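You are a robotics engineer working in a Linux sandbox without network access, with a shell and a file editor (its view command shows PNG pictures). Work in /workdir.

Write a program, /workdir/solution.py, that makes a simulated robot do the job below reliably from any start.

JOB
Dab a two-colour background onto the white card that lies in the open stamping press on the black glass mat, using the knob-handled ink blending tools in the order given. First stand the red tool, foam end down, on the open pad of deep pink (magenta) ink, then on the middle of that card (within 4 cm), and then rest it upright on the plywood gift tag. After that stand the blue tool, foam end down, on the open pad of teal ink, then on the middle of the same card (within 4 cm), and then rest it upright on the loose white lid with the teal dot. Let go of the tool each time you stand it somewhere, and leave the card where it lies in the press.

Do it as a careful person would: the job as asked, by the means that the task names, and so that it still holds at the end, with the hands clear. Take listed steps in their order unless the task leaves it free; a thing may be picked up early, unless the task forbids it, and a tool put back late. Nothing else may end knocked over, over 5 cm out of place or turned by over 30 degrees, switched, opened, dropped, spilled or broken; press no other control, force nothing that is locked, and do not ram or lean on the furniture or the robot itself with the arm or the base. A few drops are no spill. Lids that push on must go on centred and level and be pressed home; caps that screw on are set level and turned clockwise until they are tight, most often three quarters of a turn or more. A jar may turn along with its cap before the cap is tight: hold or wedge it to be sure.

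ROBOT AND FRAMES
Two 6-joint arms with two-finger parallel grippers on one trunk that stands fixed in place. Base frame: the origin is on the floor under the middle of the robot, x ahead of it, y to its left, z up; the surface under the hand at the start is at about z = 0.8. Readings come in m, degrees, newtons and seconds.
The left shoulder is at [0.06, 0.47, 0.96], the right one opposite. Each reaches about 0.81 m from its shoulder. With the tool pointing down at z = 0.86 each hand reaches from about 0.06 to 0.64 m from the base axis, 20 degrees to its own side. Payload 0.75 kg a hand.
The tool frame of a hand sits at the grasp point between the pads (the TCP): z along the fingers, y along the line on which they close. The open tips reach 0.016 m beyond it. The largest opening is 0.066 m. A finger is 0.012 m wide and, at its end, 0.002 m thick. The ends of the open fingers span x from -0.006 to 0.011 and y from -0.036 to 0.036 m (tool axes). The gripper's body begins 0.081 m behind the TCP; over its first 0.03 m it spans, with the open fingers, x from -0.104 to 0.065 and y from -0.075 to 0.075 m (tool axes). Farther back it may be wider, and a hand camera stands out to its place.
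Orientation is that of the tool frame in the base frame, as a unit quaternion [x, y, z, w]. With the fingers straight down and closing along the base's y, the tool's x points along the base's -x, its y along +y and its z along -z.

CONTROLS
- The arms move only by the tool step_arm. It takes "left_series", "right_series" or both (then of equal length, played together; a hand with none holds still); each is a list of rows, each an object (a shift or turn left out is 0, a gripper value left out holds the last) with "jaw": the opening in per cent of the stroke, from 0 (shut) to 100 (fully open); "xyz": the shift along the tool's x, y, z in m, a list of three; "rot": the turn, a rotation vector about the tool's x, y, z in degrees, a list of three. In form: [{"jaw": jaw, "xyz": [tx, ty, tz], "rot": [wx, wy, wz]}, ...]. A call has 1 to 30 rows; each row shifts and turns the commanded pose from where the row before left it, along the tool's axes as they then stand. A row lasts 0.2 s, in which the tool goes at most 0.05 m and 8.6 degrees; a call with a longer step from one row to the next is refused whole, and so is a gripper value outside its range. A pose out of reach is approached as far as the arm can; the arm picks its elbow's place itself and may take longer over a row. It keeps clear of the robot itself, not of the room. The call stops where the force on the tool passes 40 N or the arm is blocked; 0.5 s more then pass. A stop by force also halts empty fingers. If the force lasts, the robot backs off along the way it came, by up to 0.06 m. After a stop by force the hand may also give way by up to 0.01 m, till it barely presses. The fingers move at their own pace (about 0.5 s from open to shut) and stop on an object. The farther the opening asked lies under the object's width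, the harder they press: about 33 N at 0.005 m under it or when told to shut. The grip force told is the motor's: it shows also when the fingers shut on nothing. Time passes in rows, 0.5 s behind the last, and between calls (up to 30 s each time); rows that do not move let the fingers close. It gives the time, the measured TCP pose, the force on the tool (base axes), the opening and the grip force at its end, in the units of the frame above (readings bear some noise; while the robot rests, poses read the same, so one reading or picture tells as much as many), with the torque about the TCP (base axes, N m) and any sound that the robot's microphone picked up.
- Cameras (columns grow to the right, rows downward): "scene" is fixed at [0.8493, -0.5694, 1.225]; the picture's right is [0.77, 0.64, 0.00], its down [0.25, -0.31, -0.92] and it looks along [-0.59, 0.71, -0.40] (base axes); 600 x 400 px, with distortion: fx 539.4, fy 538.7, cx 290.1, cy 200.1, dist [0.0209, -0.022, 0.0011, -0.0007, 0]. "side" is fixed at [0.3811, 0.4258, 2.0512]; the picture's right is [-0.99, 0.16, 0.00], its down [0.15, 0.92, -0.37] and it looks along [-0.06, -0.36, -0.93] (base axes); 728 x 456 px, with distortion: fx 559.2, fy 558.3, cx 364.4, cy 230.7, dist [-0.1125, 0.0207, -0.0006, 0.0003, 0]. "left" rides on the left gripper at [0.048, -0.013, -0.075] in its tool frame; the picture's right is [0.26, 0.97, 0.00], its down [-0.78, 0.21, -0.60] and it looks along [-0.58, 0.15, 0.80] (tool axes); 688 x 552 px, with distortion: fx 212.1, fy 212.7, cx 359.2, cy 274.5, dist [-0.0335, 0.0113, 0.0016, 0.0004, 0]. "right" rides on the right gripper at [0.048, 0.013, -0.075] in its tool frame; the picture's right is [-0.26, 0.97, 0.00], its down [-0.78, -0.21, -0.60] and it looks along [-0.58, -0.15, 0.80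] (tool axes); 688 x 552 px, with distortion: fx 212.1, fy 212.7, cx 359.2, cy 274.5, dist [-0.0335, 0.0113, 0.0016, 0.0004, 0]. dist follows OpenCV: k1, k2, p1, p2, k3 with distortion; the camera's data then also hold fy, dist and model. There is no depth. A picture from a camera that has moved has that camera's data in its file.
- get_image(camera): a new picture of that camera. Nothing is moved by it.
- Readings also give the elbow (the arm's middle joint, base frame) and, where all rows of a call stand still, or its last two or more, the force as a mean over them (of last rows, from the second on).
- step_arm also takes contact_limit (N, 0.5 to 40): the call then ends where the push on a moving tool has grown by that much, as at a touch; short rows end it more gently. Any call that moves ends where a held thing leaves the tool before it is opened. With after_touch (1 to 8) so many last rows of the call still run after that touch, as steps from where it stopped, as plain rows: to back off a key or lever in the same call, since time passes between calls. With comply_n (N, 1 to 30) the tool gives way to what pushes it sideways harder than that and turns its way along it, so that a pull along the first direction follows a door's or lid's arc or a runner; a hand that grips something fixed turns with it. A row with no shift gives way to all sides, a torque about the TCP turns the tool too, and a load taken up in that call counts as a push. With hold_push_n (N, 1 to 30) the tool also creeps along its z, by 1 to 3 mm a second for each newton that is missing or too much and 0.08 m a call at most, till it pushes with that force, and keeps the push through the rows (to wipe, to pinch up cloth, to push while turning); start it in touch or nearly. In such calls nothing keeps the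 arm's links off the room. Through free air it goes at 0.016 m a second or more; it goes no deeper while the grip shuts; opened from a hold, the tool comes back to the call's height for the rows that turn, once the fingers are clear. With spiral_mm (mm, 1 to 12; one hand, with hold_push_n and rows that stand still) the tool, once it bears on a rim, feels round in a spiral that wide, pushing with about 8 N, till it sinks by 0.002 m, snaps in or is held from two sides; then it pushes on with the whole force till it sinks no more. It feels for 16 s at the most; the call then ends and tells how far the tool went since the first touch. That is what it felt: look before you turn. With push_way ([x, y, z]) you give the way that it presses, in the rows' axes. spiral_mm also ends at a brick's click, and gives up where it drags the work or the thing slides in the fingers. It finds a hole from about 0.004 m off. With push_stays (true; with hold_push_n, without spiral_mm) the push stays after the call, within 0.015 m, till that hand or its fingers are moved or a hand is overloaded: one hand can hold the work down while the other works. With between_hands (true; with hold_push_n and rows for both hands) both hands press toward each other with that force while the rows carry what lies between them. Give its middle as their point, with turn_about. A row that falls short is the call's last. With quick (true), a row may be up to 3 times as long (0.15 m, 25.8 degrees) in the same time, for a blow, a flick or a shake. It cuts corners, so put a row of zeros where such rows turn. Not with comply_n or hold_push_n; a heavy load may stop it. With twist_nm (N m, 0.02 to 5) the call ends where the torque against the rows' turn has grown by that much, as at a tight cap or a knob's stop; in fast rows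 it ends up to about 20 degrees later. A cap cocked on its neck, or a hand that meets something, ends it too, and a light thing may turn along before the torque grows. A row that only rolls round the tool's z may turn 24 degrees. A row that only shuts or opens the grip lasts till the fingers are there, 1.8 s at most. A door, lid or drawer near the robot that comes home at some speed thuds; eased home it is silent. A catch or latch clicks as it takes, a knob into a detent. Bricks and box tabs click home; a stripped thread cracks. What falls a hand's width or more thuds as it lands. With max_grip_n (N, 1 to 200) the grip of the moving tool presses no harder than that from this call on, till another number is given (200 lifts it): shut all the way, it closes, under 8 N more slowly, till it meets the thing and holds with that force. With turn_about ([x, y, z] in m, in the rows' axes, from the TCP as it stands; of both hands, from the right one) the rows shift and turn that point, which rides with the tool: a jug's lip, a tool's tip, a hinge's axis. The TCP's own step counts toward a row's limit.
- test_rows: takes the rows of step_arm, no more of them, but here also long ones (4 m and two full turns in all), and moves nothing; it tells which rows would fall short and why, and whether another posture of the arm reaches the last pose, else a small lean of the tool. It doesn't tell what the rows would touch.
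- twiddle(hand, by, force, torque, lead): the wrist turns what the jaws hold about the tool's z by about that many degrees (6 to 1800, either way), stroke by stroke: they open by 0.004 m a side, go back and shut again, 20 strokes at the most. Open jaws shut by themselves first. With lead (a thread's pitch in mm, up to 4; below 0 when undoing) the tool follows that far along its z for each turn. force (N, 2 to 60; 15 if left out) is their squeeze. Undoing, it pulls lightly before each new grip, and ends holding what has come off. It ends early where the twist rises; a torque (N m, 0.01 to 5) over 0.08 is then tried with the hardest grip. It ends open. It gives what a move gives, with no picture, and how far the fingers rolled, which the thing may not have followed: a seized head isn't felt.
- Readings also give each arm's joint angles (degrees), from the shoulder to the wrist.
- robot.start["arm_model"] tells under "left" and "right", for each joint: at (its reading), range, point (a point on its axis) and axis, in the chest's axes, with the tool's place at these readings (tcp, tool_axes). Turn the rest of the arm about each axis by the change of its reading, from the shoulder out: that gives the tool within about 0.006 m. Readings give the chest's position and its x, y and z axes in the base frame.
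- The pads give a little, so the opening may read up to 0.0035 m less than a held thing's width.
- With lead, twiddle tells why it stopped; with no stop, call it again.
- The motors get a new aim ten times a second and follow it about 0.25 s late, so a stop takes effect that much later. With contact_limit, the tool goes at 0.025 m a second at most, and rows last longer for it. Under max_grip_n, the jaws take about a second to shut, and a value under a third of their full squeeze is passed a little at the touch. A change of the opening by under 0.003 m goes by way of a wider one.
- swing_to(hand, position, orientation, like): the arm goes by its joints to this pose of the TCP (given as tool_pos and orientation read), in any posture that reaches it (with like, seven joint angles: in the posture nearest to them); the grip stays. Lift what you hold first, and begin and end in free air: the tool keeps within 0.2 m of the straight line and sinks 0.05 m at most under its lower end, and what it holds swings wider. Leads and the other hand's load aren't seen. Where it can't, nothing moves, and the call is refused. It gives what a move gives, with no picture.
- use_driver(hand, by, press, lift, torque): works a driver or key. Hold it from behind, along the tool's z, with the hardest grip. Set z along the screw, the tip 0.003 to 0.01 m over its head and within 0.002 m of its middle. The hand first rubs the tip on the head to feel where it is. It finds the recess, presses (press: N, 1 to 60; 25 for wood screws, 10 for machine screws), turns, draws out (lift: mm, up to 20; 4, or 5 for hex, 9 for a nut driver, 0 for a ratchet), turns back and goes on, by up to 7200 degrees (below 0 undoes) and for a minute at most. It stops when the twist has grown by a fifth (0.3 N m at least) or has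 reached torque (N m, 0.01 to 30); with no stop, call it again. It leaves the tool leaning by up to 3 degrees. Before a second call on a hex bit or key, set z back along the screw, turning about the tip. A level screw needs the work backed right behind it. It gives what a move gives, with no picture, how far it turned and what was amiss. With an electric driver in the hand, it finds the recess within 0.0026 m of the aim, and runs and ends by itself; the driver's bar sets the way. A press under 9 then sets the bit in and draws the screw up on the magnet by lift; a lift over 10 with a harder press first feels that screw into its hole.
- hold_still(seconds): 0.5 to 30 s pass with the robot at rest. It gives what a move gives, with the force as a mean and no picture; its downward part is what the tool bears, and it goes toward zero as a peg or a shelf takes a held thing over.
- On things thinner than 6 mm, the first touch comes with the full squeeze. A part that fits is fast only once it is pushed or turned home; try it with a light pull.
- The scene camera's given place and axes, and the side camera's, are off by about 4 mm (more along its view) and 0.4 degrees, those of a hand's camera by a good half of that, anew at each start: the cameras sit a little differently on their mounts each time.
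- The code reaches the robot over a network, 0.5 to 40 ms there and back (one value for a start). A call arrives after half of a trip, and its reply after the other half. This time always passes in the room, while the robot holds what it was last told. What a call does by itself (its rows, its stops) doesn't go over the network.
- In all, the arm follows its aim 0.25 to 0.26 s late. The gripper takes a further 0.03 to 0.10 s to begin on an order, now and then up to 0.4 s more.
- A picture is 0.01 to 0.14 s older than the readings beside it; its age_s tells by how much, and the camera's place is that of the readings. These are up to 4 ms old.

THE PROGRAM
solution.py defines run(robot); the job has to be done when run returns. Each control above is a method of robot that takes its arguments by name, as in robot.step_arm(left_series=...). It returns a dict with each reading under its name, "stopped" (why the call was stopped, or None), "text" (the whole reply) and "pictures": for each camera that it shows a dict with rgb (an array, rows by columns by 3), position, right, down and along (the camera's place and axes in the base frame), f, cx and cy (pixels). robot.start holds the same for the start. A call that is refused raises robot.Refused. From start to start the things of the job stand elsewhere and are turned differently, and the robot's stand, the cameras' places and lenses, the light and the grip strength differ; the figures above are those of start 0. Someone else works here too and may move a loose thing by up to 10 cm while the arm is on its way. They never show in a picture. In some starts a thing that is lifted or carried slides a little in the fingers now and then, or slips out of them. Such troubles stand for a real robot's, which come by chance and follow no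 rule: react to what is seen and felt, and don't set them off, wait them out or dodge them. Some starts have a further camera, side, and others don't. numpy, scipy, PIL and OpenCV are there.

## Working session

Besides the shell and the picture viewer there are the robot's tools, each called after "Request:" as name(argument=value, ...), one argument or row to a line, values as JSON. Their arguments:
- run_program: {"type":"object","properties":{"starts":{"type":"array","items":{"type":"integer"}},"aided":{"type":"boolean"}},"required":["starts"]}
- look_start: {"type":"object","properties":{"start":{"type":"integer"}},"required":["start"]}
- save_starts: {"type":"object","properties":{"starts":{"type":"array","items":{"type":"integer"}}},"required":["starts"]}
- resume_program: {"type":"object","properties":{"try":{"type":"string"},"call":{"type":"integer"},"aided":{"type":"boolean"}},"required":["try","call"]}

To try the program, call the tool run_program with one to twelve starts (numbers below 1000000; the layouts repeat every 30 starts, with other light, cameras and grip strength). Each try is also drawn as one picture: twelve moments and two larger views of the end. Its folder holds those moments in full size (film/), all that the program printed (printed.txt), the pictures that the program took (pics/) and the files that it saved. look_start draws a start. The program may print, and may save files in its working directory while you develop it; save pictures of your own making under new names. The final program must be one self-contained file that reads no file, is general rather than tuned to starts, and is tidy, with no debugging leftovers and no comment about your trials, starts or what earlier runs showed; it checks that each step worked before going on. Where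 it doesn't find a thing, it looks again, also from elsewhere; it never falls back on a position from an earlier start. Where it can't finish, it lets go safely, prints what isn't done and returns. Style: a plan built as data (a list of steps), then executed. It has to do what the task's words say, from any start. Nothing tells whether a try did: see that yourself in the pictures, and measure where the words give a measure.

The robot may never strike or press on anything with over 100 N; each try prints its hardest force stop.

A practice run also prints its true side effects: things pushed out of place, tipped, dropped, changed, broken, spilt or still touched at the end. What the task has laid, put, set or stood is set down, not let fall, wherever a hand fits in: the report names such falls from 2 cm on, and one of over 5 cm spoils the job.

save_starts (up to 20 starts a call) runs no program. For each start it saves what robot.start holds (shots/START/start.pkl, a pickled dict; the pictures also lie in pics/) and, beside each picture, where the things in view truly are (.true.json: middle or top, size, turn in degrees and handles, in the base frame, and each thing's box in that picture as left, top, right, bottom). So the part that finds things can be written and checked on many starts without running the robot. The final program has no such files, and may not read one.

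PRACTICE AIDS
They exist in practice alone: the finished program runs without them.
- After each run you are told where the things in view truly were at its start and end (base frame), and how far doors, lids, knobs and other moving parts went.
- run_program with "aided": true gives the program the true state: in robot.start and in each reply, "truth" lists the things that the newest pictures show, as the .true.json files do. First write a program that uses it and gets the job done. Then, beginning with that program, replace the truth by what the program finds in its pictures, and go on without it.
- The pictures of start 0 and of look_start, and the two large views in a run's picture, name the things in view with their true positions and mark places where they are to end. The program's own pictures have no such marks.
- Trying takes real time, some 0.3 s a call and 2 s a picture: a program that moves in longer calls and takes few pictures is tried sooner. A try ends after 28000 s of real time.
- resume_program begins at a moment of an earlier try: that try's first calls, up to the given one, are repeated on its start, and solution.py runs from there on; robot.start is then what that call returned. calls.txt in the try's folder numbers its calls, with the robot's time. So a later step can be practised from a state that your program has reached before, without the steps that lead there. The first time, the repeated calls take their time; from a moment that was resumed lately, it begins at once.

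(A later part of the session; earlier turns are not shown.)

```bash
cd /workdir; for s in 18 10; do echo "#### $s"; grep -n "" runs/033_start$s/trace.txt | sed -n '/blue tool/,$p' | cut -c1-220 | head -130; done
```

```text
#### 18
1:[  2   3.2] == survey pink pad teal pad lid card red tool blue tool tag
2:[  3   4.5] go [0.357, 0.173, 1.04] [5. 0.] err [ 1.  -1.  -1.4] [-0. -0.] e 72 F [2.5, -2.7, -3.9] w 0.066
3:[  4   4.5] look [-1.5 -1.4 -0.2] [-1.1  0.6 -5.9] pink*0.99/1.0 teal*0.99/1.0 red *0.94/1.0 blue*0.95/1.0  FOUND pink pad,teal pad,red tool,blue tool 
4:[  5   8.4] go [0.413, 0.117, 1.04] [30.  0.] err [-1.9  1.6 -3.7] [-0.7 -0.1] e 78 F [-0.2, 1.7, 4.1] w 0.066
5:[  6   8.4] look [ 0.5 -2.2 -2. ] [ 1.9  0.7 -0.6] pink*0.99/1.0 teal*1.00/0.3 red *1.00/1.0 lid*1.00/1.0 card*0.79/0.9 tag*0.99/1.0  FOUND lid,card,tag CARD [-29.8  19.2]
6:[  6   8.4] == stand red tool pink pad
7:[  6   8.4] == pick_up red tool pink pad
8:[  7  12.5] go [0.445, 0.186, 0.923] [33.5 -3. ] err [ 1.1 -1.6  0.3] [0.2 0.1] e 99 F [-1.7, -1.0, 4.7] w 0.066
9:[  8  12.5] look [ 1.1 -1.9 -1.4] [ 1.2  1.5 -1.3] pink*1.00/0.5 teal*0.97/0.4 lid*1.00/0.6 card*0.98/0.6 red *1.00/1.0 tag*0.93/1.0   CARD [-30.3  19.6]
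10:[  9  15.0] go [0.471, 0.166, 0.879] [34.1 -3.7] err [ 0.1  1.5 -0.2] [-0.1  0.1] e 95 F [-10.8, 8.6, 2.5] w 0.066
11:[ 10  15.0] look [ 1.1 -1.8 -1.5] [ 1.8  1.9 -2. ] pink*1.00/0.4 teal*1.00/0.1 lid*1.00/0.3 card*0.81/0.5 red *1.00/1.0 tag*1.00/0.3   CARD [-30.6  19.8]
12:[ 11  17.0] go [0.482, 0.157, 0.859] [34.2 -3.6] err [ 0.9 -0.2 -0.1] [ 0.1 -0.5] e 93 F [-10.8, 9.0, 3.5] w 0.066
13:[ 12  17.0] look [ 0.9 -2.  -1.5] [ 2.   1.9 -2.5] pink*1.00/0.3 lid*1.00/0.2 card*0.97/0.4 red *0.98/1.0   CARD [-30.8  20.1]
14:[ 13  18.9] jaws (50, 42, 35, 0) 0.0198 33.4 jump [ 1.5 -1.5  0.5] F [-2.7, 2.7, 4.8]
15:[ 14  20.6] go [0.484, 0.155, 0.885] [34.7 -3.9] err [-0.7 -0.7  0.4] [-0.2 -0.4] e 91 F [0.5, 1.0, -10.6] w 0.0198
16:[ 15  20.6] look [ 1.2 -1.9 -1.5] [ 1.6  2.4 -1.4] pink*0.98/1.0 lid*1.00/0.3 card*1.00/0.3 tag*0.89/0.6 HELD 0.98 knob [ 5.   1.1 -3.1] axis 34 tilt [0.  2.3] footz 0.8244 TRUE z 0.8255 tilt 2  CARD [-30.5  20. ]
17:[ 15  20.6] == hover pink pad
18:[ 16  24.4] go [0.427, -0.079, 0.913] [34.  -1.4] err [0.3 0.6 0.7] [ 0.3 -0.1] e 45 F [-13.4, 22.1, -1.7] w 0.0198
19:[ 17  24.4] look [ 0.6 -2.2 -2.8] [ 4.  -0.5 -0.5] pink*0.93/0.9 lid*1.00/0.4 card:0.43/0.2 tag*1.00/1.0 HELD 0.95 knob [ 4.4  1.5 -3.1] axis 35 tilt [0.6 0. ] footz 0.8539 TRUE z 0.8545 tilt 1  
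20:[ 18  26.4] go [0.486, -0.047, 0.891] [34.3 -0.5] err [ 1.3 -0.5 -0.2] [ 0.1 -0.1] e 42 F [1.7, -3.1, 5.6] w 0.0198
21:[ 19  26.4] look [ 0.5 -2.8 -2.9] [ 2.7 -0.4 -1.3] pink*1.00/0.7 lid*1.00/0.2 card*0.93/0.4 tag*0.98/1.0 HELD 0.92 knob [ 4.9  1.4 -3.7] axis 35 tilt [-0.5  0.8] footz 0.8308 TRUE z 0.8315 tilt 1  CARD [-30.5  20. ]
22:[ 20  28.1] go [0.487, -0.049, 0.882] [33.5 -0.6] err [-0.  -0.4  2.7] [0.1 0.2] e 40 F [-11.0, 15.6, 0.8] w 0.0198
23:[ 21  29.8] go [0.487, -0.049, 0.873] [33.5 -0.6] err [ 0.1 -0.8  3.6] [0.5 0.2] e 41 F [6.1, -6.0, 8.9] w 0.0198
24:[ 22  29.8] look [ 0.6 -2.6 -3. ] [ 2.7 -0.6 -1.3] pink*0.98/0.8 lid*1.00/0.2 card*0.86/0.4 tag*0.98/1.0 HELD 0.93 knob [ 4.9  1.4 -4.1] axis 34 tilt [-1.2  1. ] footz 0.8173 TRUE z 0.8185 tilt 1  CARD [-30.5  20. ]
25:[ 22  29.8] == let_go
26:[ 24  31.9] jaws (0, 0, 0) 0.0208 3.1 jump [-0.5  0.1  0.9] F [-9.6, 12.4, -3.7]
27:[ 25  33.5] jaws (42, 60, 100) 0.0658 0.1 jump [ 0.  -0.5 -0.4] F [-3.0, 3.6, -3.1]
28:[ 25  33.5] release () 0.0658 0.1 jump [-0.4 -0.5  0.6] F [-3.0, 3.6, -3.1]
29:[ 26  35.8] go [0.462, -0.02, 0.944] [34.  -0.5] err [-0.1  1.2 -2. ] [-0.2 -0.3] e 53 F [17.1, -18.1, -2.7] w 0.0658
30:[ 26  35.8] lag [-0.1  0.1  0.1 -0.  -0.2  0.   0.2 -0.2  0.1  0.1]
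31:[ 27  35.8] look [ 0.9 -2.6 -2.8] [ 1.6 -0.8 -0.5] pink*0.99/0.9 lid*1.00/0.4 card*0.93/0.5 red *0.92/1.0 tag*0.98/1.0   CARD [-30.5  21.4]
32:[ 27  35.8] == stand red tool card
33:[ 27  35.8] == pick_up red tool card
34:[ 28  38.5] go [0.449, 0.004, 0.923] [54.1 -3.3] err [-0.1 -1.1  2.4] [ 0.3 -0.1] e 83 F [12.3, -15.5, -4.5] w 0.0658
35:[ 29  38.5] look [ 1.7 -3.4 -1.2] [ 2.8 -0.  -0.7] pink*1.00/0.8 lid*1.00/0.2 card*0.83/0.5 red *0.97/1.0 tag*0.97/1.0   CARD [-30.5  21.6]
36:[ 30  40.8] go [0.474, -0.032, 0.892] [54.1 -4.7] err [-0.2  0.   1.4] [-0.1 -0.4] e 71 F [-11.5, 13.9, 2.6] w 0.0658
37:[ 31  40.8] look [ 1.4 -3.5 -1.7] [ 3.6 -0.4 -1.4] pink*1.00/0.7 card*0.84/0.4 red *0.97/1.0 tag*0.96/1.0   CARD [-30.4  21.6]
38:[ 32  42.6] go [0.486, -0.046, 0.878] [53.8 -4.3] err [-1.7 -0.8 -1. ] [-0.2  0.2] e 65 F [-9.3, 12.6, 2.9] w 0.0658
39:[ 33  42.6] look [ 1.3 -3.5 -1.8] [ 4.1 -0.4 -1.4] pink*0.98/0.6 card*0.89/0.3 red *0.97/1.0 tag*0.95/1.0   CARD [-30.4  21.6]
40:[ 34  44.3] jaws (50, 42, 35, 0) 0.02 33.2 jump [ 0.6 -0.8  0.2] F [-8.3, 8.4, 2.9]
41:[ 34  44.3] == dab
42:[ 35  46.2] go [0.485, -0.048, 0.866] [53.9 -4.2] err [ 1.2 -1.2 12.1] [1.2 0.2] e 66 F [-8.2, 9.7, 12.3] w 0.02
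43:[ 37  49.8] go [0.486, -0.05, 0.903] [55.1 -4. ] err [ 0.1 -1.9 -0.1] [0.2 0.2] e 64 F [0.3, 0.2, -9.7] w 0.02
44:[ 38  49.8] look [ 1.5 -3.5 -1.6] [ 3.9 -0.3 -1.2] pink*0.97/0.4 card*0.95/0.2 tag*0.97/0.7 HELD 0.94 knob [ 2.5  1.6 -3.4] axis 56 tilt [-0.6  0.3] footz 0.8423 TRUE z 0.8425 tilt 0  CARD [-30.4  21.6]
45:[ 38  49.8] == hover card
46:[ 39  53.9] go [0.647, 0.219, 0.912] [53.2 -3.3] err [-2.2  0.6 -3.8] [-0.3  0.1] e 75 F [-15.4, 5.9, 2.3] w 0.02
47:[ 40  53.9] look [ 3.  -2.4 -1.4] [ 4.7  2.  -1.8] card*0.92/0.9 HELD 0.96 knob [ 2.4  2.2 -2.5] axis 56 tilt [ 2.  -1.9] footz 0.8475 TRUE z 0.8485 tilt 3  CARD [-33.2  21.4]
48:[ 41  56.8] go [0.724, 0.181, 0.885] [55.4 -4.3] err [-0.8 -0.6 -2.5] [-0.3  0.2] e 44 F [-1.7, 1.9, 4.9] w 0.02
49:[ 42  56.8] look [ 3.  -2.4 -1.4] [ 8.   2.5 -1.7] card*0.91/0.5 HELD 1.00 knob [ 2.5  1.9 -2.2] axis 56 tilt [-0. -0.] footz 0.8212 TRUE z 0.8225 tilt 0  CARD [-32.6  21. ]
50:[ 43  58.4] go [0.72, 0.18, 0.876] [55.1 -4.2] err [ 0.2 -0.2  0.4] [ 0.2 -0.1] e 46 F [6.1, -1.6, 3.8] w 0.02
51:[ 44  60.2] go [0.72, 0.18, 0.867] [55.1 -4.2] err [-0.  -0.4  2.3] [ 0.3 -0.1] e 46 F [1.0, -0.4, 5.3] w 0.02
52:[ 45  61.7] go [0.72, 0.18, 0.863] [55.1 -4.2] err [ 2.8 -2.2  6.6] [ 0.7 -0.2] e 45 F [-14.9, 6.7, 5.7] w 0.02
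53:[ 46  61.7] look [ 2.9 -2.2 -1.5] [ 8.6  2.5 -1.7] card*0.89/0.5 HELD 1.00 knob [ 2.9  1.9 -2.5] axis 56 tilt [-0.7  0.5] footz 0.8084 TRUE z 0.8105 tilt 1  CARD [-32.  21.]
54:[ 46  61.7] == let_go
55:[ 48  63.7] jaws (0, 0, 0) 0.0208 2.9 jump [-0.5 -0.4  0.5] F [-6.4, 1.9, -4.1]
56:[ 49  65.2] jaws (42, 60, 100) 0.066 0.1 jump [0.8 0.4 1.3] F [6.5, -4.0, -1.8]
57:[ 49  65.2] release () 0.066 0.1 jump [ 0.7 -0.2  2.6] F [6.5, -4.0, -1.8]
58:[ 50  67.5] go [0.671, 0.201, 0.92] [55.8 -4.5] err [ 1.2 -0.5  3.7] [0.4 0.2] e 66 F [20.7, -8.6, -3.5] w 0.066
59:[ 50  67.5] lag [ 0.   0.1 -0.1 -0.   0.1  0.1  0.2  0.2 -0.1 -0.2]
60:[ 51  67.5] look [ 3.  -2.3 -1.3] [ 9.7  1.6 -2.7] card*0.89/0.6 red *1.00/1.0   CARD [-31.3  21. ]
61:[ 51  67.5] == stand red tool tag
62:[ 51  67.5] == pick_up red tool tag
63:[ 52  69.9] go [0.655, 0.208, 0.902] [66.6 -3.9] err [-0.4 -0.6 -0.1] [ 0.  -0.2] e 79 F [3.1, -1.0, 5.6] w 0.066
64:[ 53  69.9] look [ 3.4 -2.3 -0.4] [ 9.8  2.7 -1.5] card*0.92/0.7 red *0.97/1.0   CARD [-30.7  21. ]
65:[ 54  72.2] go [0.701, 0.187, 0.88] [66.8 -4.3] err [ 1.3 -0.3  2.9] [-0.   0.2] e 62 F [-18.7, 8.5, 3.2] w 0.066
66:[ 55  72.2] look [ 3.4 -2.3 -0.4] [ 9.1  3.1 -1.4] card*0.91/0.6 red *0.98/1.0   CARD [-30.8  21. ]
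67:[ 56  74.1] go [0.723, 0.177, 0.871] [66.7 -4.2] err [ 0.1 -0.   1.5] [ 0.1 -0.1] e 53 F [-21.6, 9.7, 3.9] w 0.066
68:[ 57  74.1] look [ 3.3 -2.3 -0.6] [ 9.   3.1 -1.6] card*0.92/0.6 red *0.98/1.0   CARD [-30.2  21. ]
69:[ 58  75.8] jaws (50, 42, 35, 0) 0.0203 32.8 jump [ 0.  -1.1  0.3] F [-18.6, 8.6, 4.7]
70:[ 58  75.8] == dab
71:[ 59  77.7] go [0.723, 0.176, 0.86] [66.9 -4.4] err [ 1.9 -4.2 11.7] [ 1.1 -0.1] e 52 F [-9.6, 4.1, 9.2] w 0.0203
72:[ 61  81.4] go [0.725, 0.172, 0.897] [68.  -4.5] err [-0.3 -0.7 -0.2] [0.2 0. ] e 52 F [15.7, -6.0, -8.9] w 0.0203
73:[ 62  81.4] look [ 3.3 -2.5 -0.5] [ 9.3  3.1 -1.6] card*1.00/0.4 HELD 0.91 knob [ 4.2  1.8 -1.7] axis 68 tilt [-0.9  1.9] footz 0.8331 TRUE z 0.8345 tilt 2  CARD [-29.9  21. ]
74:[ 62  81.4] == hover tag
75:[ 63  87.3] go [0.309, -0.191, 0.916] [69.8 -2.4] err [ 1.7  0.7 -2.9] [-0.4  0.1] e 62 F [-6.0, 18.8, 2.5] w 0.0203
76:[ 64  87.3] look [ 0.7 -4.1 -0.7] [ 3.7 -1.  -1.5] tag*0.97/0.9 HELD 0.95 knob [ 3.7  1.7 -0.7] axis 69 tilt [-1.1  1.3] footz 0.8492 TRUE z 0.8505 tilt 3  
77:[ 65  90.0] go [0.403, -0.206, 0.881] [67.4 -2.8] err [-0.   0.5  2. ] [-0.2 -0.1] e 38 F [1.1, -4.6, 5.4] w 0.0203
78:[ 66  90.0] look [ 1.  -3.7 -1. ] [ 3.7 -0.9 -1.5] tag*1.00/0.4 HELD 0.98 knob [ 4.   1.4 -1.5] axis 68 tilt [0.3 0. ] footz 0.8192 TRUE z 0.8205 tilt 0  
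79:[ 67  91.9] go [0.404, -0.207, 0.872] [67.2 -2.7] err [ 1.   2.1 -1. ] [-0.2 -0.1] e 37 F [-8.4, 23.6, 5.4] w 0.0203
80:[ 68  93.6] go [0.404, -0.207, 0.863] [67.2 -2.7] err [ 0.3 -1.1  2.5] [0.5 0.1] e 36 F [-3.9, 16.6, 6.6] w 0.0203
81:[ 69  95.1] go [0.404, -0.207, 0.859] [67.2 -2.7] err [ 0.2 -2.2  6.7] [1.1 0.4] e 36 F [1.1, -1.5, 6.9] w 0.0203
82:[ 70  95.1] look [ 0.8 -4.2 -1. ] [ 2.6 -0.7 -1.4] tag*0.98/0.6 HELD 0.98 knob [ 4.   1.4 -1.9] axis 69 tilt [-1.   0.3] footz 0.8022 TRUE z 0.8035 tilt 1  
83:[ 70  95.1] == let_go
84:[ 72  97.1] jaws (0, 0, 0) 0.0211 4.2 jump [-0.2 -0.6  1.6] F [0.8, -4.0, -1.3]
85:[ 73  98.4] jaws (42, 60, 100) 0.066 0.2 jump [ 0.4 -0.1  1. ] F [-3.1, 13.5, -0.8]
86:[ 73  98.4] release () 0.066 0.2 jump [-0.2 -0.7  2.5] F [-3.1, 13.5, -0.8]
87:[ 74 100.9] go [0.374, -0.151, 0.902] [68.6 -2.3] err [ 1.5 -0.2  3.1] [ 0.5 -0.1] e 65 F [9.7, -20.6, -6.4] w 0.066
88:[ 74 100.9] lag [-0.1 -0.4 -0.2  0.1  0.1  0.1  0.2  0.1 -0.5 -0. ]
89:[ 75 100.9] look [ 0.9 -4.2 -0.6] [ 2.9 -0.5 -1.6] red *0.98/1.0 tag*0.99/0.8   
90:[ 75 100.9] == stand blue tool teal pad
91:[ 75 100.9] == pick_up blue tool teal pad
92:[ 76 105.6] go [0.329, 0.239, 0.921] [27.4 -6.6] err [ 0.1 -0.5  0.1] [ 0.3 -0.1] e 121 F [9.4, -10.2, -3.9] w 0.066
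93:[ 77 105.6] look [ 0.6 -2.3 -2.4] [-0.8 -5.6 -5.4] pink*0.60/0.4 teal*0.94/0.8 lid*0.66/0.5 card*0.96/0.6 blue*0.98/1.0   CARD [-29.8  21. ]
94:[ 78 108.0] go [0.358, 0.223, 0.88] [28.6 -3.6] err [ 1.8 -0.  -2.7] [-0.2 -0.1] e 119 F [-8.7, 6.3, 2.4] w 0.066
95:[ 79 108.0] look [ 0.7 -2.3 -2.2] [-1.3 -4.1 -3.7] pink*0.63/0.4 teal*0.89/0.6 lid:0.39/0.2 card*0.96/0.6 blue*0.96/1.0   CARD [-30.1  21. ]
96:[ 80 109.8] go [0.367, 0.214, 0.858] [28.7 -3.7] err [ 0.1 -0.4 -1. ] [-0.3  0.1] e 118 F [-7.6, 8.1, 4.0] w 0.066
97:[ 81 109.8] look [ 0.7 -2.3 -2.2] [-1.3 -3.7 -3.2] pink*0.62/0.4 teal*0.82/0.6 card*0.87/0.6 blue*0.98/1.0   CARD [-30.2  21. ]
98:[ 82 111.8] jaws (50, 42, 35, 0) 0.0195 32.6 jump [ 1.7 -2.6  1.5] F [-0.1, 1.1, 4.3]
99:[ 83 113.5] go [0.369, 0.211, 0.884] [29.2 -3.3] err [-0.7 -0.5 -0.1] [-0.   0.2] e 116 F [0.6, -0.7, -10.6] w 0.0195
100:[ 84 113.5] look [ 1.5 -2.8 -1.9] [-3.  -2.7 -0.2] teal*0.96/1.0 lid:0.48/0.6 card:0.79/0.1 HELD 1.00 knob [ 4.8  1.6 -4. ] axis 28 tilt [-1.6  1. ] footz 0.8256 TRUE z 0.8255 tilt 1  
101:[ 84 113.5] == hover teal pad
102:[ 85 115.9] go [0.354, 0.123, 0.91] [27.7 -4.2] err [ 0.1  1.3 -0.4] [0.3 0. ] e 102 F [-7.3, 11.1, -0.8] w 0.0195
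103:[ 86 115.9] look [ 0.3 -1.9 -3.1] [ 0.6  0.8 -1.3] teal*0.98/0.8 lid:0.54/0.7 card*1.00/0.3 HELD 0.95 knob [ 4.3  1.6 -4.8] axis 29 tilt [1.5 1. ] footz 0.8513 TRUE z 0.8525 tilt 2  CARD [-30.  21.]
104:[ 87 117.6] go [0.363, 0.103, 0.89] [28.3 -0.4] err [-1.   0.6 -1.1] [-0.1  0.1] e 99 F [1.2, -1.1, 5.2] w 0.0195
105:[ 88 117.6] look [ 0.2 -2.5 -3.6] [-6.7  1.4 -1.3] teal*0.99/0.8 lid*1.00/0.4 card*1.00/0.5 HELD 0.95 knob [ 4.2  1.5 -4.7] axis 29 tilt [-0.4 -0.1] footz 0.8308 TRUE z 0.8315 tilt 0  CARD [-29.6  21. ]
106:[ 89 119.3] go [0.363, 0.103, 0.881] [28.  -1.1] err [-0.4 -0.1  0.1] [-0.1  0.7] e 99 F [1.4, -2.0, 6.2] w 0.0195
107:[ 90 121.1] go [0.363, 0.103, 0.872] [28.  -1.1] err [ 1.5 -1.3  3.3] [ 0.8 -0.3] e 99 F [2.2, -2.8, 7.1] w 0.0195
108:[ 91 121.1] look [ 0.2 -2.5 -3.3] [-6.4  1.8 -1.5] pink*0.88/0.1 teal*1.00/0.9 lid*1.00/0.3 card*1.00/0.4 HELD 1.00 knob [ 4.3  1.4 -5.3] axis 30 tilt [-0.1  0.2] footz 0.8175 TRUE z 0.8175 tilt 0  CARD [-29.4  21. ]
109:[ 91 121.1] == let_go
110:[ 93 123.2] jaws (0, 0, 0) 0.0203 3.6 jump [-0.4 -0.3  0.1] F [0.9, -1.9, -3.7]
111:[ 94 124.8] jaws (42, 60, 100) 0.066 0.0 jump [0.6 0.5 0.2] F [1.9, -0.3, -3.6]
112:[ 94 124.8] release () 0.066 0.0 jump [0.3 0.1 0.2] F [1.9, -0.3, -3.6]
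113:[ 95 127.1] go [0.343, 0.128, 0.945] [28.9 -1.6] err [-0.4  0.1 -0.3] [-0.3 -0.2] e 101 F [9.0, -11.6, -2.4] w 0.066
114:[ 95 127.1] lag [-0.1  0.2 -0.2  0.  -0.4  0.   0.2 -0.1  0.  -0.1]
115:[ 96 127.1] look [ 0.2 -2.7 -3.7] [-5.7  1.8 -2.2] pink*0.93/1.0 teal*1.00/0.9 lid*1.00/0.6 card*1.00/0.5 blue*0.93/1.0   CARD [-29.5  21. ]
116:[ 96 127.1] == stand blue tool card
117:[ 96 127.1] == pick_up blue tool card
118:[ 97 130.6] go [0.321, 0.16, 0.92] [58.5 -2.5] err [ 1.6  1.1 -0. ] [-0.3 -0.3] e 132 F [1.9, -2.2, 6.7] w 0.066
119:[ 98 130.6] look [ 1.8 -3.5 -1.2] [-2.6  1.7 -1. ] pink*0.95/0.5 teal*0.91/0.9 lid*1.00/1.0 card*0.97/1.0 red *0.76/1.0 blue*0.98/1.0 tag:0.54/0.8   CARD [-29.3  21. ]
120:[ 99 133.4] go [0.347, 0.122, 0.892] [59.2 -4.4] err [ 1.6 -1.6  2.9] [ 0.6 -0. ] e 124 F [-4.9, 9.1, 5.4] w 0.066
121:[100 133.4] look [ 1.8 -3.6 -0.9] [-2.3  2.4 -1. ] pink*0.97/0.5 teal*1.00/0.7 lid*0.96/1.0 card*0.95/1.0 red *0.75/0.9 blue*0.95/1.0 tag:0.61/0.8   CARD [-29.2  21. ]
122:[101 135.9] go [0.361, 0.104, 0.879] [59.1 -4.6] err [-0.2 -0.8  1. ] [ 0.5 -0.1] e 120 F [-6.5, 7.7, 5.7] w 0.066
123:[102 135.9] look [ 1.8 -3.6 -0.9] [-2.   2.5 -0.5] pink*1.00/0.5 teal*1.00/0.6 lid*0.96/1.0 card*0.81/1.0 red *0.69/0.8 blue*0.91/1.0 tag:0.64/0.8   CARD [-29.2  21. ]
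124:[103 138.1] jaws (50, 42, 35, 0) 0.02 33.1 jump [ 0.4 -0.5  0.4] F [-5.0, 6.8, 6.3]
125:[103 138.1] == dab
126:[104 140.0] go [0.361, 0.103, 0.868] [59.6 -4.7] err [ 1.5 -3.6 11.7] [1.9 0.2] e 120 F [2.3, -2.3, 9.0] w 0.0203
127:[106 143.6] go [0.362, 0.098, 0.905] [61.6 -4.7] err [-0.1 -1.3  2.2] [ 0.1 -0.2] e 119 F [0.6, 2.4, -12.4] w 0.02
128:[107 143.6] look [ 1.8 -3.7 -0.7] [-2.1  2.1 -1.2] pink*1.00/0.5 teal:0.04/0.3 lid*1.00/1.0 card*0.96/0.9 red *0.83/1.0 tag*0.73/0.8 HELD 0.78 knob [ 1.9  1.6 -1.8] axis 82 tilt [ 12.3 -14.2] footz 0.8489 TRUE z 0.84
129:[107 143.6] == park
130:[108 149.5] go [0.436, 0.4, 0.852] [-14.9  -0.7] err [-0.3 -0.8 -2.9] [-0.6  0.1] e 86 F [2.0, -1.1, 5.6] w 0.02
#### 10
1:[  2   3.4] == survey pink pad teal pad lid card red tool blue tool tag
2:[  3   4.8] go [0.357, 0.173, 1.04] [5. 0.] err [ 0.5 -1.2 -1.9] [-0.1  0. ] e 72 F [-11.9, 11.2, -7.2] w 0.0659
3:[  4   4.8] look [-5.5  1.3  0.5] [-0.2  0.6 -6.2] pink*1.00/1.0 teal*0.99/1.0 lid*1.00/0.7 red *0.94/1.0 blue*1.00/1.0 tag*1.00/0.7  FOUND pink pad,teal pad,lid,red tool,blue tool,tag 
4:[  5   8.9] go [0.413, 0.116, 1.04] [30.  0.] err [ 0.9 -0.  -2.3] [-0.5  0.2] e 77 F [0.5, -1.7, 6.5] w 0.0659
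5:[  6   8.9] look [-4.2  1.   1. ] [ 1.2  1.3 -0.4] pink*0.99/0.8 lid*1.00/0.4 red *0.97/0.8 tag*1.00/1.0 card*0.93/1.0  FOUND card CARD [-0.9  0.1]
6:[  6   8.9] == stand red tool pink pad
7:[  6   8.9] == pick_up red tool pink pad
8:[  7  12.3] go [0.429, 0.234, 0.928] [28.5  7.7] err [-0.8 -0.1 -0.1] [0.2 0.2] e 105 F [3.2, -1.1, 7.2] w 0.0659
9:[  8  12.3] look [-3.8  0.4  3.4] [ 1.5  0.1 -1.1] pink*0.95/1.0 lid*1.00/0.4 card*0.97/0.7 red *1.00/1.0 tag*0.94/1.0   CARD [-0. -0.]
10:[  9  14.6] go [0.449, 0.219, 0.879] [28.2  6.4] err [0.  0.1 1.2] [-0.1 -0. ] e 102 F [-10.8, 8.6, 1.7] w 0.0659
11:[ 10  14.6] look [-3.5  0.3  3.6] [1.9 1.4 0.3] pink*0.94/0.8 card*0.93/0.6 red *0.98/1.0 tag*0.82/1.0   CARD [0.5 0.7]
12:[ 11  16.6] go [0.46, 0.209, 0.856] [28.3  6.1] err [ 1.3  0.1 -0.2] [-0.1  0.1] e 100 F [-10.1, 7.5, 3.9] w 0.0659
13:[ 12  16.6] look [-3.5  0.3  3.8] [2.1 2.2 0.6] pink*1.00/0.4 card*0.83/0.4 red *1.00/1.0 tag:0.49/0.5   CARD [2.2 5.7]
14:[ 13  19.1] jaws (50, 42, 35, 0) 0.0198 33.2 jump [ 0.4 -1.9  0.5] F [-8.1, 4.2, 3.7]
15:[ 14  20.9] go [0.461, 0.208, 0.881] [28.7  6.1] err [-1.8  0.5 -2.5] [-0.6  0.1] e 99 F [-1.6, 1.6, -11.1] w 0.0198
16:[ 15  20.9] look [-3.7  0.5  3.4] [2.5 1.9 0.5] pink*0.90/1.0 card*1.00/0.3 tag*0.84/1.0 HELD 0.95 knob [ 6.2 -1.2 -2.1] axis 28 tilt [-0.9  1.7] footz 0.8188 TRUE z 0.8225 tilt 1  CARD [2.2 5.7]
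17:[ 15  20.9] == hover pink pad
18:[ 16  23.6] go [0.408, 0.092, 0.912] [25.7  7.5] err [-1.   1.8 -0.5] [-0.1  0. ] e 85 F [-11.6, 13.4, -1.6] w 0.0198
19:[ 17  23.6] look [-4.   1.   2.4] [2.6 0.4 2.2] pink*0.99/0.8 lid*1.00/0.7 card*0.91/0.6 tag*1.00/1.0 HELD 0.92 knob [ 5.7 -0.6 -1.5] axis 29 tilt [1.3 0. ] footz 0.8529 TRUE z 0.8565 tilt 3  CARD [1.1 5.9]
20:[ 18  25.4] go [0.419, 0.079, 0.89] [26.3  9.6] err [-1.1 -1.  -0.8] [ 0.2 -0.3] e 83 F [2.8, -3.0, 7.0] w 0.0198
21:[ 19  25.4] look [-3.8  1.   2.3] [2.6 0.5 3.3] pink*0.95/0.8 lid*1.00/0.6 card*0.89/0.5 tag*1.00/1.0 HELD 0.90 knob [ 5.3 -0.6 -1.3] axis 29 tilt [ 0.2 -0.3] footz 0.8320 TRUE z 0.8345 tilt 2  CARD [ 5.4 10.6]
22:[ 20  27.1] go [0.418, 0.078, 0.88] [26.9  9.4] err [ 0.2 -1.7  0.5] [-0.2  0. ] e 83 F [3.0, -3.1, 6.5] w 0.0198
23:[ 21  29.1] go [0.418, 0.078, 0.871] [26.9  9.4] err [ 1.6 -1.8  1.9] [ 0.6 -0.4] e 84 F [6.7, -8.3, 10.7] w 0.0198
24:[ 22  30.6] go [0.418, 0.078, 0.867] [26.9  9.4] err [ 2.2 -2.1  5.8] [ 1.1 -0.3] e 84 F [3.7, -5.6, 9.9] w 0.0198
25:[ 23  30.6] look [-3.4  1.   2.1] [2.1 0.4 4. ] pink*1.00/0.8 lid*1.00/0.5 card*0.88/0.4 tag*1.00/1.0 HELD 0.88 knob [ 5.8 -0.6 -2.1] axis 28 tilt [-1.1  1.2] footz 0.8165 TRUE z 0.8185 tilt 1  CARD [12.3 12.9]
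26:[ 23  30.6] == let_go
27:[ 25  32.6] jaws (0, 0, 0) 0.0208 3.7 jump [0.7 0.2 0.3] F [-4.8, 2.8, -1.7]
28:[ 26  34.8] jaws (42, 60, 100) 0.0659 0.1 jump [ 0.5 -0.2  0.5] F [-0.8, 0.7, -1.9]
29:[ 26  34.8] release () 0.0659 0.1 jump [ 1.3 -0.2  0.8] F [-0.8, 0.7, -1.9]
30:[ 27  37.1] go [0.399, 0.1, 0.943] [28.1  9.3] err [-1.4  0.1 -1.9] [-0.  0.] e 88 F [12.1, -12.3, -3.0] w 0.0659
31:[ 27  37.1] lag [ 0.1  0.3 -0.1 -0.3 -0.1  0.1  0.1 -0.1  0.1  0. ]
32:[ 28  37.1] look [-3.5  1.3  1.5] [1.  0.4 4.1] pink*1.00/0.8 lid*0.92/0.8 card*0.94/0.8 red *0.90/1.0 tag*1.00/1.0   CARD [19.3 12.9]
33:[ 28  37.1] == stand red tool card
34:[ 28  37.1] == pick_up red tool card
35:[ 29  39.5] go [0.386, 0.12, 0.928] [43.2  4.6] err [3.1 0.2 2.6] [ 0.4 -0.2] e 107 F [12.1, -12.1, -2.5] w 0.0659
36:[ 30  39.5] look [-3.   0.7  2.7] [4.4 3.  3.9] pink*0.99/0.9 lid*1.00/0.5 card*0.97/0.9 red *0.94/1.0 tag*1.00/1.0   CARD [22.9 12.8]
37:[ 31  41.9] go [0.406, 0.087, 0.89] [43.3  3.4] err [ 1.1 -1.3  3. ] [ 0.7 -0.1] e 101 F [-10.1, 11.8, 2.3] w 0.0659
38:[ 32  41.9] look [-2.3  0.7  2.7] [5.2 3.6 5.7] pink*0.93/0.7 lid*1.00/0.4 card*0.68/0.7 red *0.84/1.0 tag*0.99/1.0   CARD [25.1 12.5]
39:[ 33  43.9] go [0.417, 0.074, 0.871] [43.8  2.7] err [0.2 1.  0.4] [-0.2  0.3] e 98 F [-9.8, 12.6, 3.8] w 0.0659
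40:[ 34  43.9] look [-2.2  0.8  2.6] [5.3 3.8 5.9] pink*0.95/0.6 lid*1.00/0.3 card*0.69/0.6 red *0.92/1.0 tag*0.97/1.0   CARD [25.8 12.7]
41:[ 35  45.8] jaws (50, 42, 35, 0) 0.0198 32.7 jump [ 1.1 -1.9  0.7] F [-5.4, 8.0, 2.4]
42:[ 35  45.8] == dab
43:[ 36  47.8] go [0.418, 0.073, 0.86] [44.2  2.9] err [ 2.4 -2.6 11.7] [ 1.6 -0.1] e 98 F [1.0, -2.1, 13.8] w 0.0198
44:[ 38  51.4] go [0.42, 0.07, 0.896] [45.9  2.8] err [-1.4 -1.7  1.3] [-0.3 -0.2] e 97 F [-2.3, 1.8, -10.7] w 0.0198
45:[ 39  51.4] look [-2.4  0.6  2.7] [4.9 3.9 5.8] pink*1.00/0.4 lid*1.00/0.2 card*0.95/0.6 tag*0.99/1.0 HELD 0.95 knob [ 4.5 -0.9 -2.9] axis 47 tilt [0.1 0. ] footz 0.8431 TRUE z 0.8445 tilt 1  CARD [26.2 12.6]
46:[ 39  51.4] == hover card
47:[ 40  55.1] go [0.607, 0.259, 0.907] [46.8  3.3] err [-0.6 -1.1 -1.3] [-0.1  0.2] e 85 F [-11.8, 4.5, 2.4] w 0.0198
48:[ 41  55.1] look [-2.2 -0.1  2.5] [6.4 4.4 4.3] card*0.93/0.8 HELD 0.95 knob [ 4.6 -1.1 -2.3] axis 47 tilt [-0.6 -0. ] footz 0.8487 TRUE z 0.8495 tilt 1  CARD [-31.7  21.6]
49:[ 42  57.0] go [0.597, 0.207, 0.909] [46.  3.] err [ 0.6 -0.1  0.1] [ 0.3 -0. ] e 80 F [-16.7, 10.3, -0.5] w 0.0198
50:[ 43  57.0] look [-2.   0.1  2.3] [7.3 2.9 3.8] card*0.91/0.7 HELD 0.98 knob [ 4.3 -0.8 -2.4] axis 47 tilt [ 0.2 -0.4] footz 0.8519 TRUE z 0.8535 tilt 1  CARD [-32.   21.7]
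51:[ 44  59.4] go [0.666, 0.223, 0.881] [46.7  2.9] err [-0.7 -0.7  1.1] [-0.   0.1] e 65 F [6.1, -1.4, 5.6] w 0.0198
52:[ 45  59.4] look [-2.5 -0.1  2.3] [7.6 3.6 3.9] card*0.88/0.5 HELD 0.98 knob [ 4.5 -0.7 -2.3] axis 47 tilt [-0.6  0.5] footz 0.8249 TRUE z 0.8265 tilt 1  CARD [-32.   21.1]
53:[ 46  61.3] go [0.665, 0.221, 0.872] [46.   3.4] err [-0.1  0.1  0.2] [-0.1 -0.2] e 64 F [-17.1, 6.8, 2.2] w 0.0198
54:[ 47  63.0] go [0.665, 0.221, 0.863] [46.   3.4] err [-0.2 -1.8  2.1] [ 0.6 -0.4] e 65 F [7.2, -4.0, 7.1] w 0.0198
55:[ 48  64.6] go [0.665, 0.221, 0.859] [46.   3.4] err [-0.  -2.7  6.4] [ 0.7 -0.3] e 65 F [-18.8, 6.3, 5.8] w 0.0198
56:[ 49  64.6] look [-2.3  1.4  3.2] [10.2  2.6  7. ] card*0.72/0.4 HELD 1.00 knob [ 4.7 -0.6 -2.2] axis 47 tilt [1.3 0.3] footz 0.8114 TRUE z 0.8095 tilt 1  CARD [-32.   20.9]
57:[ 49  64.6] == let_go
58:[ 51  66.6] jaws (0, 0, 0) 0.0205 4.0 jump [0.  0.4 0. ] F [6.3, -1.6, -1.3]
59:[ 52  67.9] jaws (42, 60, 100) 0.0659 0.0 jump [0.1 0.4 0. ] F [5.7, -2.0, -2.1]
60:[ 52  67.9] release () 0.0659 0.0 jump [0.3 0.5 0.2] F [5.7, -2.0, -2.1]
61:[ 53  70.2] go [0.618, 0.238, 0.921] [46.7  3.3] err [-0.2 -0.2 -0.7] [ 0.1 -0.2] e 78 F [19.3, -6.6, -4.5] w 0.0659
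62:[ 53  70.2] lag [-0.   0.   0.2 -0.2  0.  -0.   0.  -0.  -0.  -0. ]
63:[ 54  70.2] look [-2.6  0.3  2.2] [10.   3.2  3.2] card*0.88/0.6 red *0.96/1.0   CARD [-32.   20.6]
64:[ 54  70.2] == stand red tool tag
65:[ 54  70.2] == pick_up red tool tag
66:[ 55  72.9] go [0.627, 0.235, 0.933] [29.3  5.1] err [-1.1 -0.5 -2.1] [-0.5 -0.1] e 55 F [-22.7, 9.1, -3.0] w 0.0659
67:[ 56  72.9] look [-3.1  0.1  0.7] [ 6.1 -2.4  2.5] card*0.93/0.9 red *0.94/1.0   CARD [-31.7  20.2]
68:[ 57  75.2] go [0.655, 0.231, 0.886] [28.9  6.1] err [-1.5 -1.  -1.1] [ 0.  -0.4] e 49 F [-23.5, 8.8, -0.4] w 0.0659
69:[ 58  75.2] look [-3.2  0.2  0.9] [ 5.8 -1.7  3.1] card*0.85/0.5 red *0.96/1.0   CARD [-31.6  20. ]
70:[ 59  77.2] go [0.666, 0.224, 0.864] [29.   6.4] err [2.3 0.7 1.2] [ 0.4 -0.2] e 43 F [-27.9, 10.9, -0.9] w 0.0659
71:[ 60  77.2] look [-3.3  0.1  1.2] [ 6.3 -1.3  2.4] card*0.83/0.3 red *0.98/1.0   CARD [-31.6  19.3]
72:[ 61  78.7] go [0.665, 0.224, 0.865] [28.8  6.6] err [-1.1 -0.  -2.3] [-0.3  0.5] e 44 F [31.4, -12.7, -2.2] w 0.0659
73:[ 62  78.7] look [-3.4  0.1  1.4] [ 6.2 -1.3  2.5] card*0.91/0.3 red *0.97/1.0   CARD [-31.7  19.1]
74:[ 63  80.7] jaws (50, 42, 35, 0) 0.0198 32.6 jump [-1.1 -0.7 -0.4] F [5.1, -2.5, 0.4]
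75:[ 63  80.7] == dab
76:[ 64  82.6] go [0.663, 0.223, 0.85] [28.4  7. ] err [ 3.4 -1.6 11.6] [1.4 0. ] e 44 F [1.1, -0.6, 11.1] w 0.0198
77:[ 66  86.5] go [0.666, 0.221, 0.887] [29.9  7. ] err [ 0.  -1.2 -3.3] [-0.1 -0.3] e 42 F [-4.5, 1.7, -9.3] w 0.0198
78:[ 67  86.5] look [-3.2  0.1  1.1] [ 6.9 -1.5  2.6] card*0.78/0.3 HELD 0.95 knob [-0.1 -0.5 -2.7] axis 30 tilt [-1.5 -0.6] footz 0.8295 TRUE z 0.8315 tilt 2  CARD [-31.7  19. ]
79:[ 67  86.5] == hover tag
80:[ 68  90.7] go [0.422, 0.032, 0.906] [27.5  2.9] err [0.5 0.5 0.1] [-0.  -0.1] e 72 F [3.2, -3.6, 5.9] w 0.0198
81:[ 69  90.7] look [-3.7  1.2  1.2] [-0.8 -1.6  4.3] pink*0.91/0.6 lid*1.00/0.4 card*0.93/0.5 tag*1.00/0.8 HELD 0.90 knob [ 1.1 -0.7 -2.9] axis 28 tilt [-0.9  1.9] footz 0.8535 TRUE z 0.8555 tilt 1  CARD [-31.7  19.1]
82:[ 70  92.8] go [0.411, -0.009, 0.87] [25.2  4.1] err [ 0.7 -0.9  0.5] [0.  0.2] e 63 F [3.6, -3.7, 6.5] w 0.0198
83:[ 71  92.8] look [-3.3  1.7  0.8] [-0.1 -2.8  5.6] pink*0.97/0.4 lid*1.00/0.4 card*0.95/0.2 tag*1.00/0.8 HELD 0.94 knob [ 1.  -0.6 -2.3] axis 28 tilt [ 0.8 -0.3] footz 0.8184 TRUE z 0.8205 tilt 3  CARD [-31.7  19.1]
84:[ 72  94.8] go [0.41, -0.007, 0.86] [25.9  5.1] err [-2.1 -0.4 -0.6] [-0.5 -0.3] e 65 F [5.1, -4.1, 6.4] w 0.0198
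85:[ 73  96.5] go [0.41, -0.007, 0.851] [25.9  5.1] err [ 0.2 -0.5  2.3] [0.5 0. ] e 66 F [0.8, -2.6, 5.4] w 0.0198
86:[ 74  98.1] go [0.41, -0.007, 0.847] [25.9  5.1] err [ 0.5 -0.8  6.3] [0.6 0. ] e 66 F [-8.8, 8.5, 9.6] w 0.0198
87:[ 75  98.1] look [-2.9  1.8  1. ] [ 0.6 -2.7  5.6] pink*1.00/0.4 lid*1.00/0.4 card*0.94/0.2 tag*1.00/0.8 HELD 0.91 knob [ 0.1 -0.9 -2.3] axis 29 tilt [ 0.1 -1.3] footz 0.8018 TRUE z 0.8035 tilt 2  CARD [-31.7  19.1]
88:[ 75  98.1] == let_go
89:[ 77 100.1] jaws (0, 0, 0) 0.0205 3.7 jump [-0.4 -0.1  0.1] F [-2.5, 2.7, -2.2]
90:[ 78 101.7] jaws (42, 60, 100) 0.0659 0.1 jump [0.4 0.2 0.2] F [2.9, -3.6, -0.5]
91:[ 78 101.7] release () 0.0659 0.1 jump [ 0.2 -0.6  0.2] F [2.9, -3.6, -0.5]
92:[ 79 104.0] go [0.392, 0.016, 0.924] [26.7  5.1] err [-0.7  0.4 -0.9] [-0.2 -0.1] e 71 F [12.8, -17.3, -1.9] w 0.0659
93:[ 79 104.0] lag [-0.1  0.3  0.2 -0.5  0.1  0.2  0.4  0.3 -0.1  0.2]
94:[ 80 104.0] look [-3.6  1.5  1.1] [-0.9 -2.   4.7] pink*0.98/0.7 lid*1.00/0.5 card*0.89/0.4 red *0.93/1.0 tag*0.99/0.8   CARD [-31.7  19.1]
95:[ 80 104.0] == stand blue tool teal pad
96:[ 80 104.0] == pick_up blue tool teal pad
97:[ 81 108.0] go [0.276, 0.246, 0.919] [28.4  7.2] err [ 1.8 -1.6  3.1] [1.1 0.4] e 130 F [7.6, -10.8, -2.1] w 0.0659
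98:[ 82 108.0] look [-3.3  1.2  1.8] [ 0.1 -3.3  1.2] pink*0.92/1.0 teal*0.97/0.7 lid:0.79/0.2 card*0.92/0.2 red *0.82/1.0 blue*0.96/1.0 tag*0.79/0.6   CARD [-31.7  19.1]
99:[ 83 110.5] go [0.29, 0.225, 0.875] [28.4  6.3] err [-1.  -1.  -0.5] [ 0.  -0.1] e 130 F [-8.4, 10.7, 2.1] w 0.0659
100:[ 84 110.5] look [-3.   0.9  2.4] [ 1.4 -2.2  1.5] pink*0.98/1.0 teal*0.93/0.5 card:0.78/0.1 red *0.76/1.0 blue*0.94/1.0 tag:0.53/0.7   
101:[ 85 112.7] go [0.297, 0.214, 0.853] [28.3  5.4] err [-0.6 -0.3  0.2] [-0.1 -0.3] e 128 F [-6.6, 9.4, 3.0] w 0.0659
102:[ 86 112.7] look [-2.8  0.8  2.7] [ 2.2 -1.7  2.1] pink*0.99/0.8 teal*0.91/0.4 card:0.75/0.2 red *0.75/1.0 blue*0.90/1.0 tag:0.46/0.6   
103:[ 87 114.8] jaws (50, 42, 35, 0) 0.0195 32.8 jump [ 0.4 -1.7  0.5] F [-5.5, 5.0, 3.6]
104:[ 88 116.6] go [0.296, 0.212, 0.879] [28.6  5.4] err [-0.4 -0.4  0.1] [-0.1  0.1] e 127 F [-2.1, 0.0, -12.1] w 0.0195
105:[ 89 116.6] look [-3.2  1.   2.2] [ 1.8 -3.5 -0.1] teal*1.00/0.9 lid*1.00/0.3 HELD 0.96 knob [ 3.6 -0.8 -2.8] axis 30 tilt [-0.5  0.4] footz 0.8208 TRUE z 0.8255 tilt 0  
106:[ 89 116.6] == hover teal pad
107:[ 90 118.8] go [0.297, 0.145, 0.91] [27.6  5. ] err [ 0.6  1.  -1.9] [-0.1  0. ] e 113 F [-7.2, 12.2, -1.5] w 0.0195
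108:[ 91 118.8] look [-3.   1.7  1.8] [ 0.4 -0.3  4.1] pink*0.94/0.4 teal*0.99/0.8 lid*1.00/0.6 card*0.90/0.6 HELD 0.95 knob [ 3.7 -1.  -3.3] axis 29 tilt [ 0.6 -0.2] footz 0.8547 TRUE z 0.8555 tilt 1  CARD [-31.7  19.1]
109:[ 92 120.8] go [0.274, 0.102, 0.886] [27.7  5.7] err [-0.4 -0.   0.4] [-0.1 -0.1] e 110 F [2.2, -1.0, 6.7] w 0.0195
110:[ 93 120.8] look [-3.2  1.6  2. ] [ 0.2 -0.3  4.5] pink*0.93/0.7 teal*1.00/0.7 lid*1.00/0.4 card*0.88/0.3 HELD 0.94 knob [ 4.  -0.9 -3.1] axis 30 tilt [-0.  -0.3] footz 0.8325 TRUE z 0.8335 tilt 1  CARD [-31.7  19.1]
111:[ 94 122.7] go [0.274, 0.102, 0.877] [27.8  5.6] err [-0.4  0.3  0.1] [-0.2  0. ] e 110 F [3.0, -2.5, 6.7] w 0.0195
112:[ 95 124.5] go [0.274, 0.102, 0.868] [27.8  5.6] err [-0.1 -0.6  2.4] [ 0.6 -0. ] e 111 F [0.0, 2.5, 10.0] w 0.0195
113:[ 96 126.0] go [0.274, 0.102, 0.864] [27.8  5.6] err [ 1.5 -3.3  6.1] [ 1.5 -0.2] e 111 F [2.3, -0.3, 8.8] w 0.0195
114:[ 97 126.0] look [-2.8  1.7  2.1] [1.4 0.5 5.4] pink*0.94/0.6 teal*1.00/0.8 lid*1.00/0.3 card:0.61/0.2 HELD 0.97 knob [ 3.9 -1.  -4.6] axis 31 tilt [ 0.5 -0.2] footz 0.8182 TRUE z 0.8175 tilt 1  
115:[ 97 126.0] == let_go
116:[ 99 128.2] jaws (0, 0, 0) 0.0202 3.5 jump [-0.3 -0.7  0.1] F [-2.9, 2.2, -2.4]
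117:[100 129.7] jaws (42, 60, 100) 0.0659 0.0 jump [0.5 0.1 0.3] F [-2.9, 3.0, -2.7]
118:[100 129.7] release () 0.0659 0.0 jump [-0.1 -0.9  0.3] F [-2.9, 3.0, -2.7]
119:[101 132.0] go [0.258, 0.127, 0.939] [29.4  5.4] err [-1.4  2.2 -2.8] [-0.6  0.2] e 113 F [5.0, -8.5, -4.8] w 0.0659
120:[101 132.0] lag [ 0.1  0.4  0.1 -0.5  0.4  0.1  0.2  0.2 -0.2 -0.1]
121:[102 132.0] look [-3.1  1.6  1.7] [-2.2 -1.7  3.3] pink*0.94/0.8 teal*0.99/0.9 lid*1.00/0.8 card*1.00/0.6 red *0.91/1.0 blue*0.89/1.0 tag*0.96/0.8   CARD [-31.7  19.1]
122:[102 132.0] == stand blue tool card
123:[102 132.0] == pick_up blue tool card
124:[103 133.8] go [0.259, 0.134, 0.939] [28.1  5.9] err [-0.2 -1.4  0.7] [ 0.4 -0.2] e 113 F [-0.2, 0.3, -10.6] w 0.0659
125:[104 133.8] look [-3.   1.5  1.7] [-2.6 -1.7  2.9] pink*0.99/0.8 teal*0.99/0.9 lid*1.00/0.8 card*1.00/0.6 red *0.98/1.0 blue*0.85/1.0 tag*0.96/0.7   CARD [-31.6  19.1]
126:[105 136.4] go [0.272, 0.109, 0.892] [28.2  5.8] err [ 2.6 -0.3  1.6] [0.9 0.1] e 112 F [-7.3, 11.4, 2.2] w 0.0659
127:[106 136.4] look [-2.8  1.4  2.1] [-0.1 -1.3  3.7] pink*0.95/0.7 teal*1.00/0.8 lid*1.00/0.5 card*0.93/0.4 red *0.81/1.0 blue*0.93/1.0 tag*0.95/0.7   CARD [-31.6  19.1]
128:[107 138.3] go [0.269, 0.11, 0.892] [28.3  5.4] err [-0.2  0.2 -0.9] [-0.1  0.1] e 112 F [7.9, -13.6, -5.7] w 0.0659
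129:[108 138.3] look [-2.7  1.5  2.1] [-0.1 -1.6  3.9] pink*0.98/0.6 teal*0.99/0.9 lid*1.00/0.5 card*0.91/0.3 red *0.82/1.0 blue*0.95/1.0 tag*1.00/0.4   CARD [-31.6  19.1]
130:[109 140.5] go [0.274, 0.1, 0.871] [28.3  5.5] err [ 0.1 -0.9  0.3] [-0.1 -0.1] e 110 F [-6.4, 12.6, 2.2] w 0.0659
```

```bash
cd /workdir && cat src/dev.py; python3 dabs.py 033
```

```text
# ---- development logging ----
import pickle as _pk, traceback as _tb
_run=run
def inject(robot,say,S): pass
def run(robot):
    LOG=open('trace.txt','w'); np.set_printoptions(suppress=True,precision=1,linewidth=250); S=dict(t=0,n=0,truth=None); EV=[]
    def say(*a): print(f"[{S['n']:3d} {S['t']:5.1f}]",*a,file=LOG,flush=True)
    class P:
        start=robot.start; Refused=robot.Refused
        def __getattr__(s,k):
            def f(**a):
                r=getattr(robot,k)(**a); S['n']+=1; S['t']=r.get('t',S['t'])
                if k=='get_image': S['truth']=r.get('truth')
                else: S['r']=r
                if r.get('stopped'): say('STOPPED',r['stopped'])
                odd=[l for l in r.get('text','').split('\n') if any(w in l.lower() for w in('sound','thud','short','heard'))]
                if odd: say('TEXT',odd)
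                return r
            return f
    def wrap(C,name,after):
        o=getattr(C,name)
        def f(s,*a,**k):
            r=o(s,*a,**k); after(s,r,*a,**k); return r
        setattr(C,name,f)
    def announce(name):
        o=getattr(Job,name)
        def f(s,*a,**k):
            say('==',name,*[x if isinstance(x,str) else np.round(x,3).tolist() if isinstance(x,(float,np.ndarray)) else '.' for x in a])
            try: return o(s,*a,**k)
            except Setback as e: say('!! Setback in',name,e); raise
        setattr(Job,name,f)
    for n in ('pick_up','survey','let_go','stand','hover','park','recover','confirm','dab'):
        if hasattr(Job,n): announce(n)
    def obs(W,seen,pic,read,width,wanted):
        e=W.error; EV.append(('observe',S['n'],{k:v for k,v in pic.items() if k!='rgb'},read.R,read.p,width,tuple(wanted),S['truth']))
        m=' '.join(f"{n[:4]}{'*' if n in seen else ':'}{m.fits:.2f}/{m.shown:.1f}" for n,m in W.matches.items() if m.shown>0); x=''
        if W.held:
            T=W['hand']@W.in_hand; x=f"HELD {W.grip_match:.2f} knob {W.in_hand(.059*UP)*1000} axis {np.degrees(np.arctan2(-W.in_hand.R[0,2],-W.in_hand.R[2,2])):.0f} tilt {np.degrees(T.R[:2,2])} footz {T.p[2]:.4f}"
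            if S['truth']:
                tt=sorted([t for t in S['truth'] if 'blending' in t['name']],key=lambda t:np.linalg.norm(t['centre']-T.p))
                if tt: x+=f" TRUE z {tt[0]['centre'][2]-.0355:.4f} tilt {tt[0].get('tilt')}"
        say('look',e[:3]/DEG,e[3:]*1000,m,x,'FOUND '+','.join(W.found) if W.found else '','CARD %s'%(W['card'].inv()(W.spot('card'))[:2]*1000) if 'card' in seen else '')
        v=W.view; im=np.array(pic['rgb']).copy()
        im[(v.free>0)&(cv2.erode(v.free,np.ones((3,3)))==0)]=(255,255,0)
        for n in KINDS:
            if n in W:
                for a in v.project(v.outline((W['hand']@W.in_hand if n==W.held else W[n])(KINDS[n].mesh))[0]).round().astype(int):
                    if (a>=0).all() and (a<v.size-1).all(): im[a[1]:a[1]+2,a[0]:a[0]+2]=(0,255,0) if n in seen else (255,0,0)
        cv2.imwrite(f"ov_{S['n']:03d}.jpg",im[:340,:,::-1])
    wrap(World,'observe',obs)
    wrap(World,'take',lambda W,r,tool,read:EV.append(('take',tool,read.R,read.p)))
    wrap(World,'lose',lambda W,r:EV.append(('lose',)))
    wrap(World,'leave',lambda W,r,read,*a:EV.append(('leave',read.R,read.p,*a)))
    wrap(Arm,'go',lambda A,r,*g,**k:say('go',np.round(g[-1][:3],3).tolist(),g[-1][3:]/DEG,'err',(A.stance-g[-1])[:3]*1000,(A.stance-g[-1])[3:]/DEG,'e %.0f'%(A.joints(A.stance)[2]/DEG),'F',S['r']['left_contact_force'],'w',A.width))
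    wrap(Job,'let_go',lambda J,r:say('lag',((J.arm.lag-J.arm.USUAL_LAG)/DEG).ravel()))
    for n in ('jaws','release'):
        def f(A,*g,o=getattr(Arm,n),n=n,**k):
            b=A.read.p; o(A,*g,**k); say(n,g,A.width,S['r']['left_grasp_force'],'jump',(A.read.p-b)*1000,'F',S['r']['left_contact_force'])
        setattr(Arm,n,f)
    inject(robot,say,S)
    try: _run(P())
    except Exception: say(_tb.format_exc()); print('CRASH',_tb.format_exc()[-60:])
    _pk.dump(EV,open('events.pkl','wb'))
10 ink centroid off 3 mm area 1382
12 ink centroid off 9 mm area 1059
18 ink centroid off 10 mm area 1494
20 ink centroid off 10 mm area 1351
```

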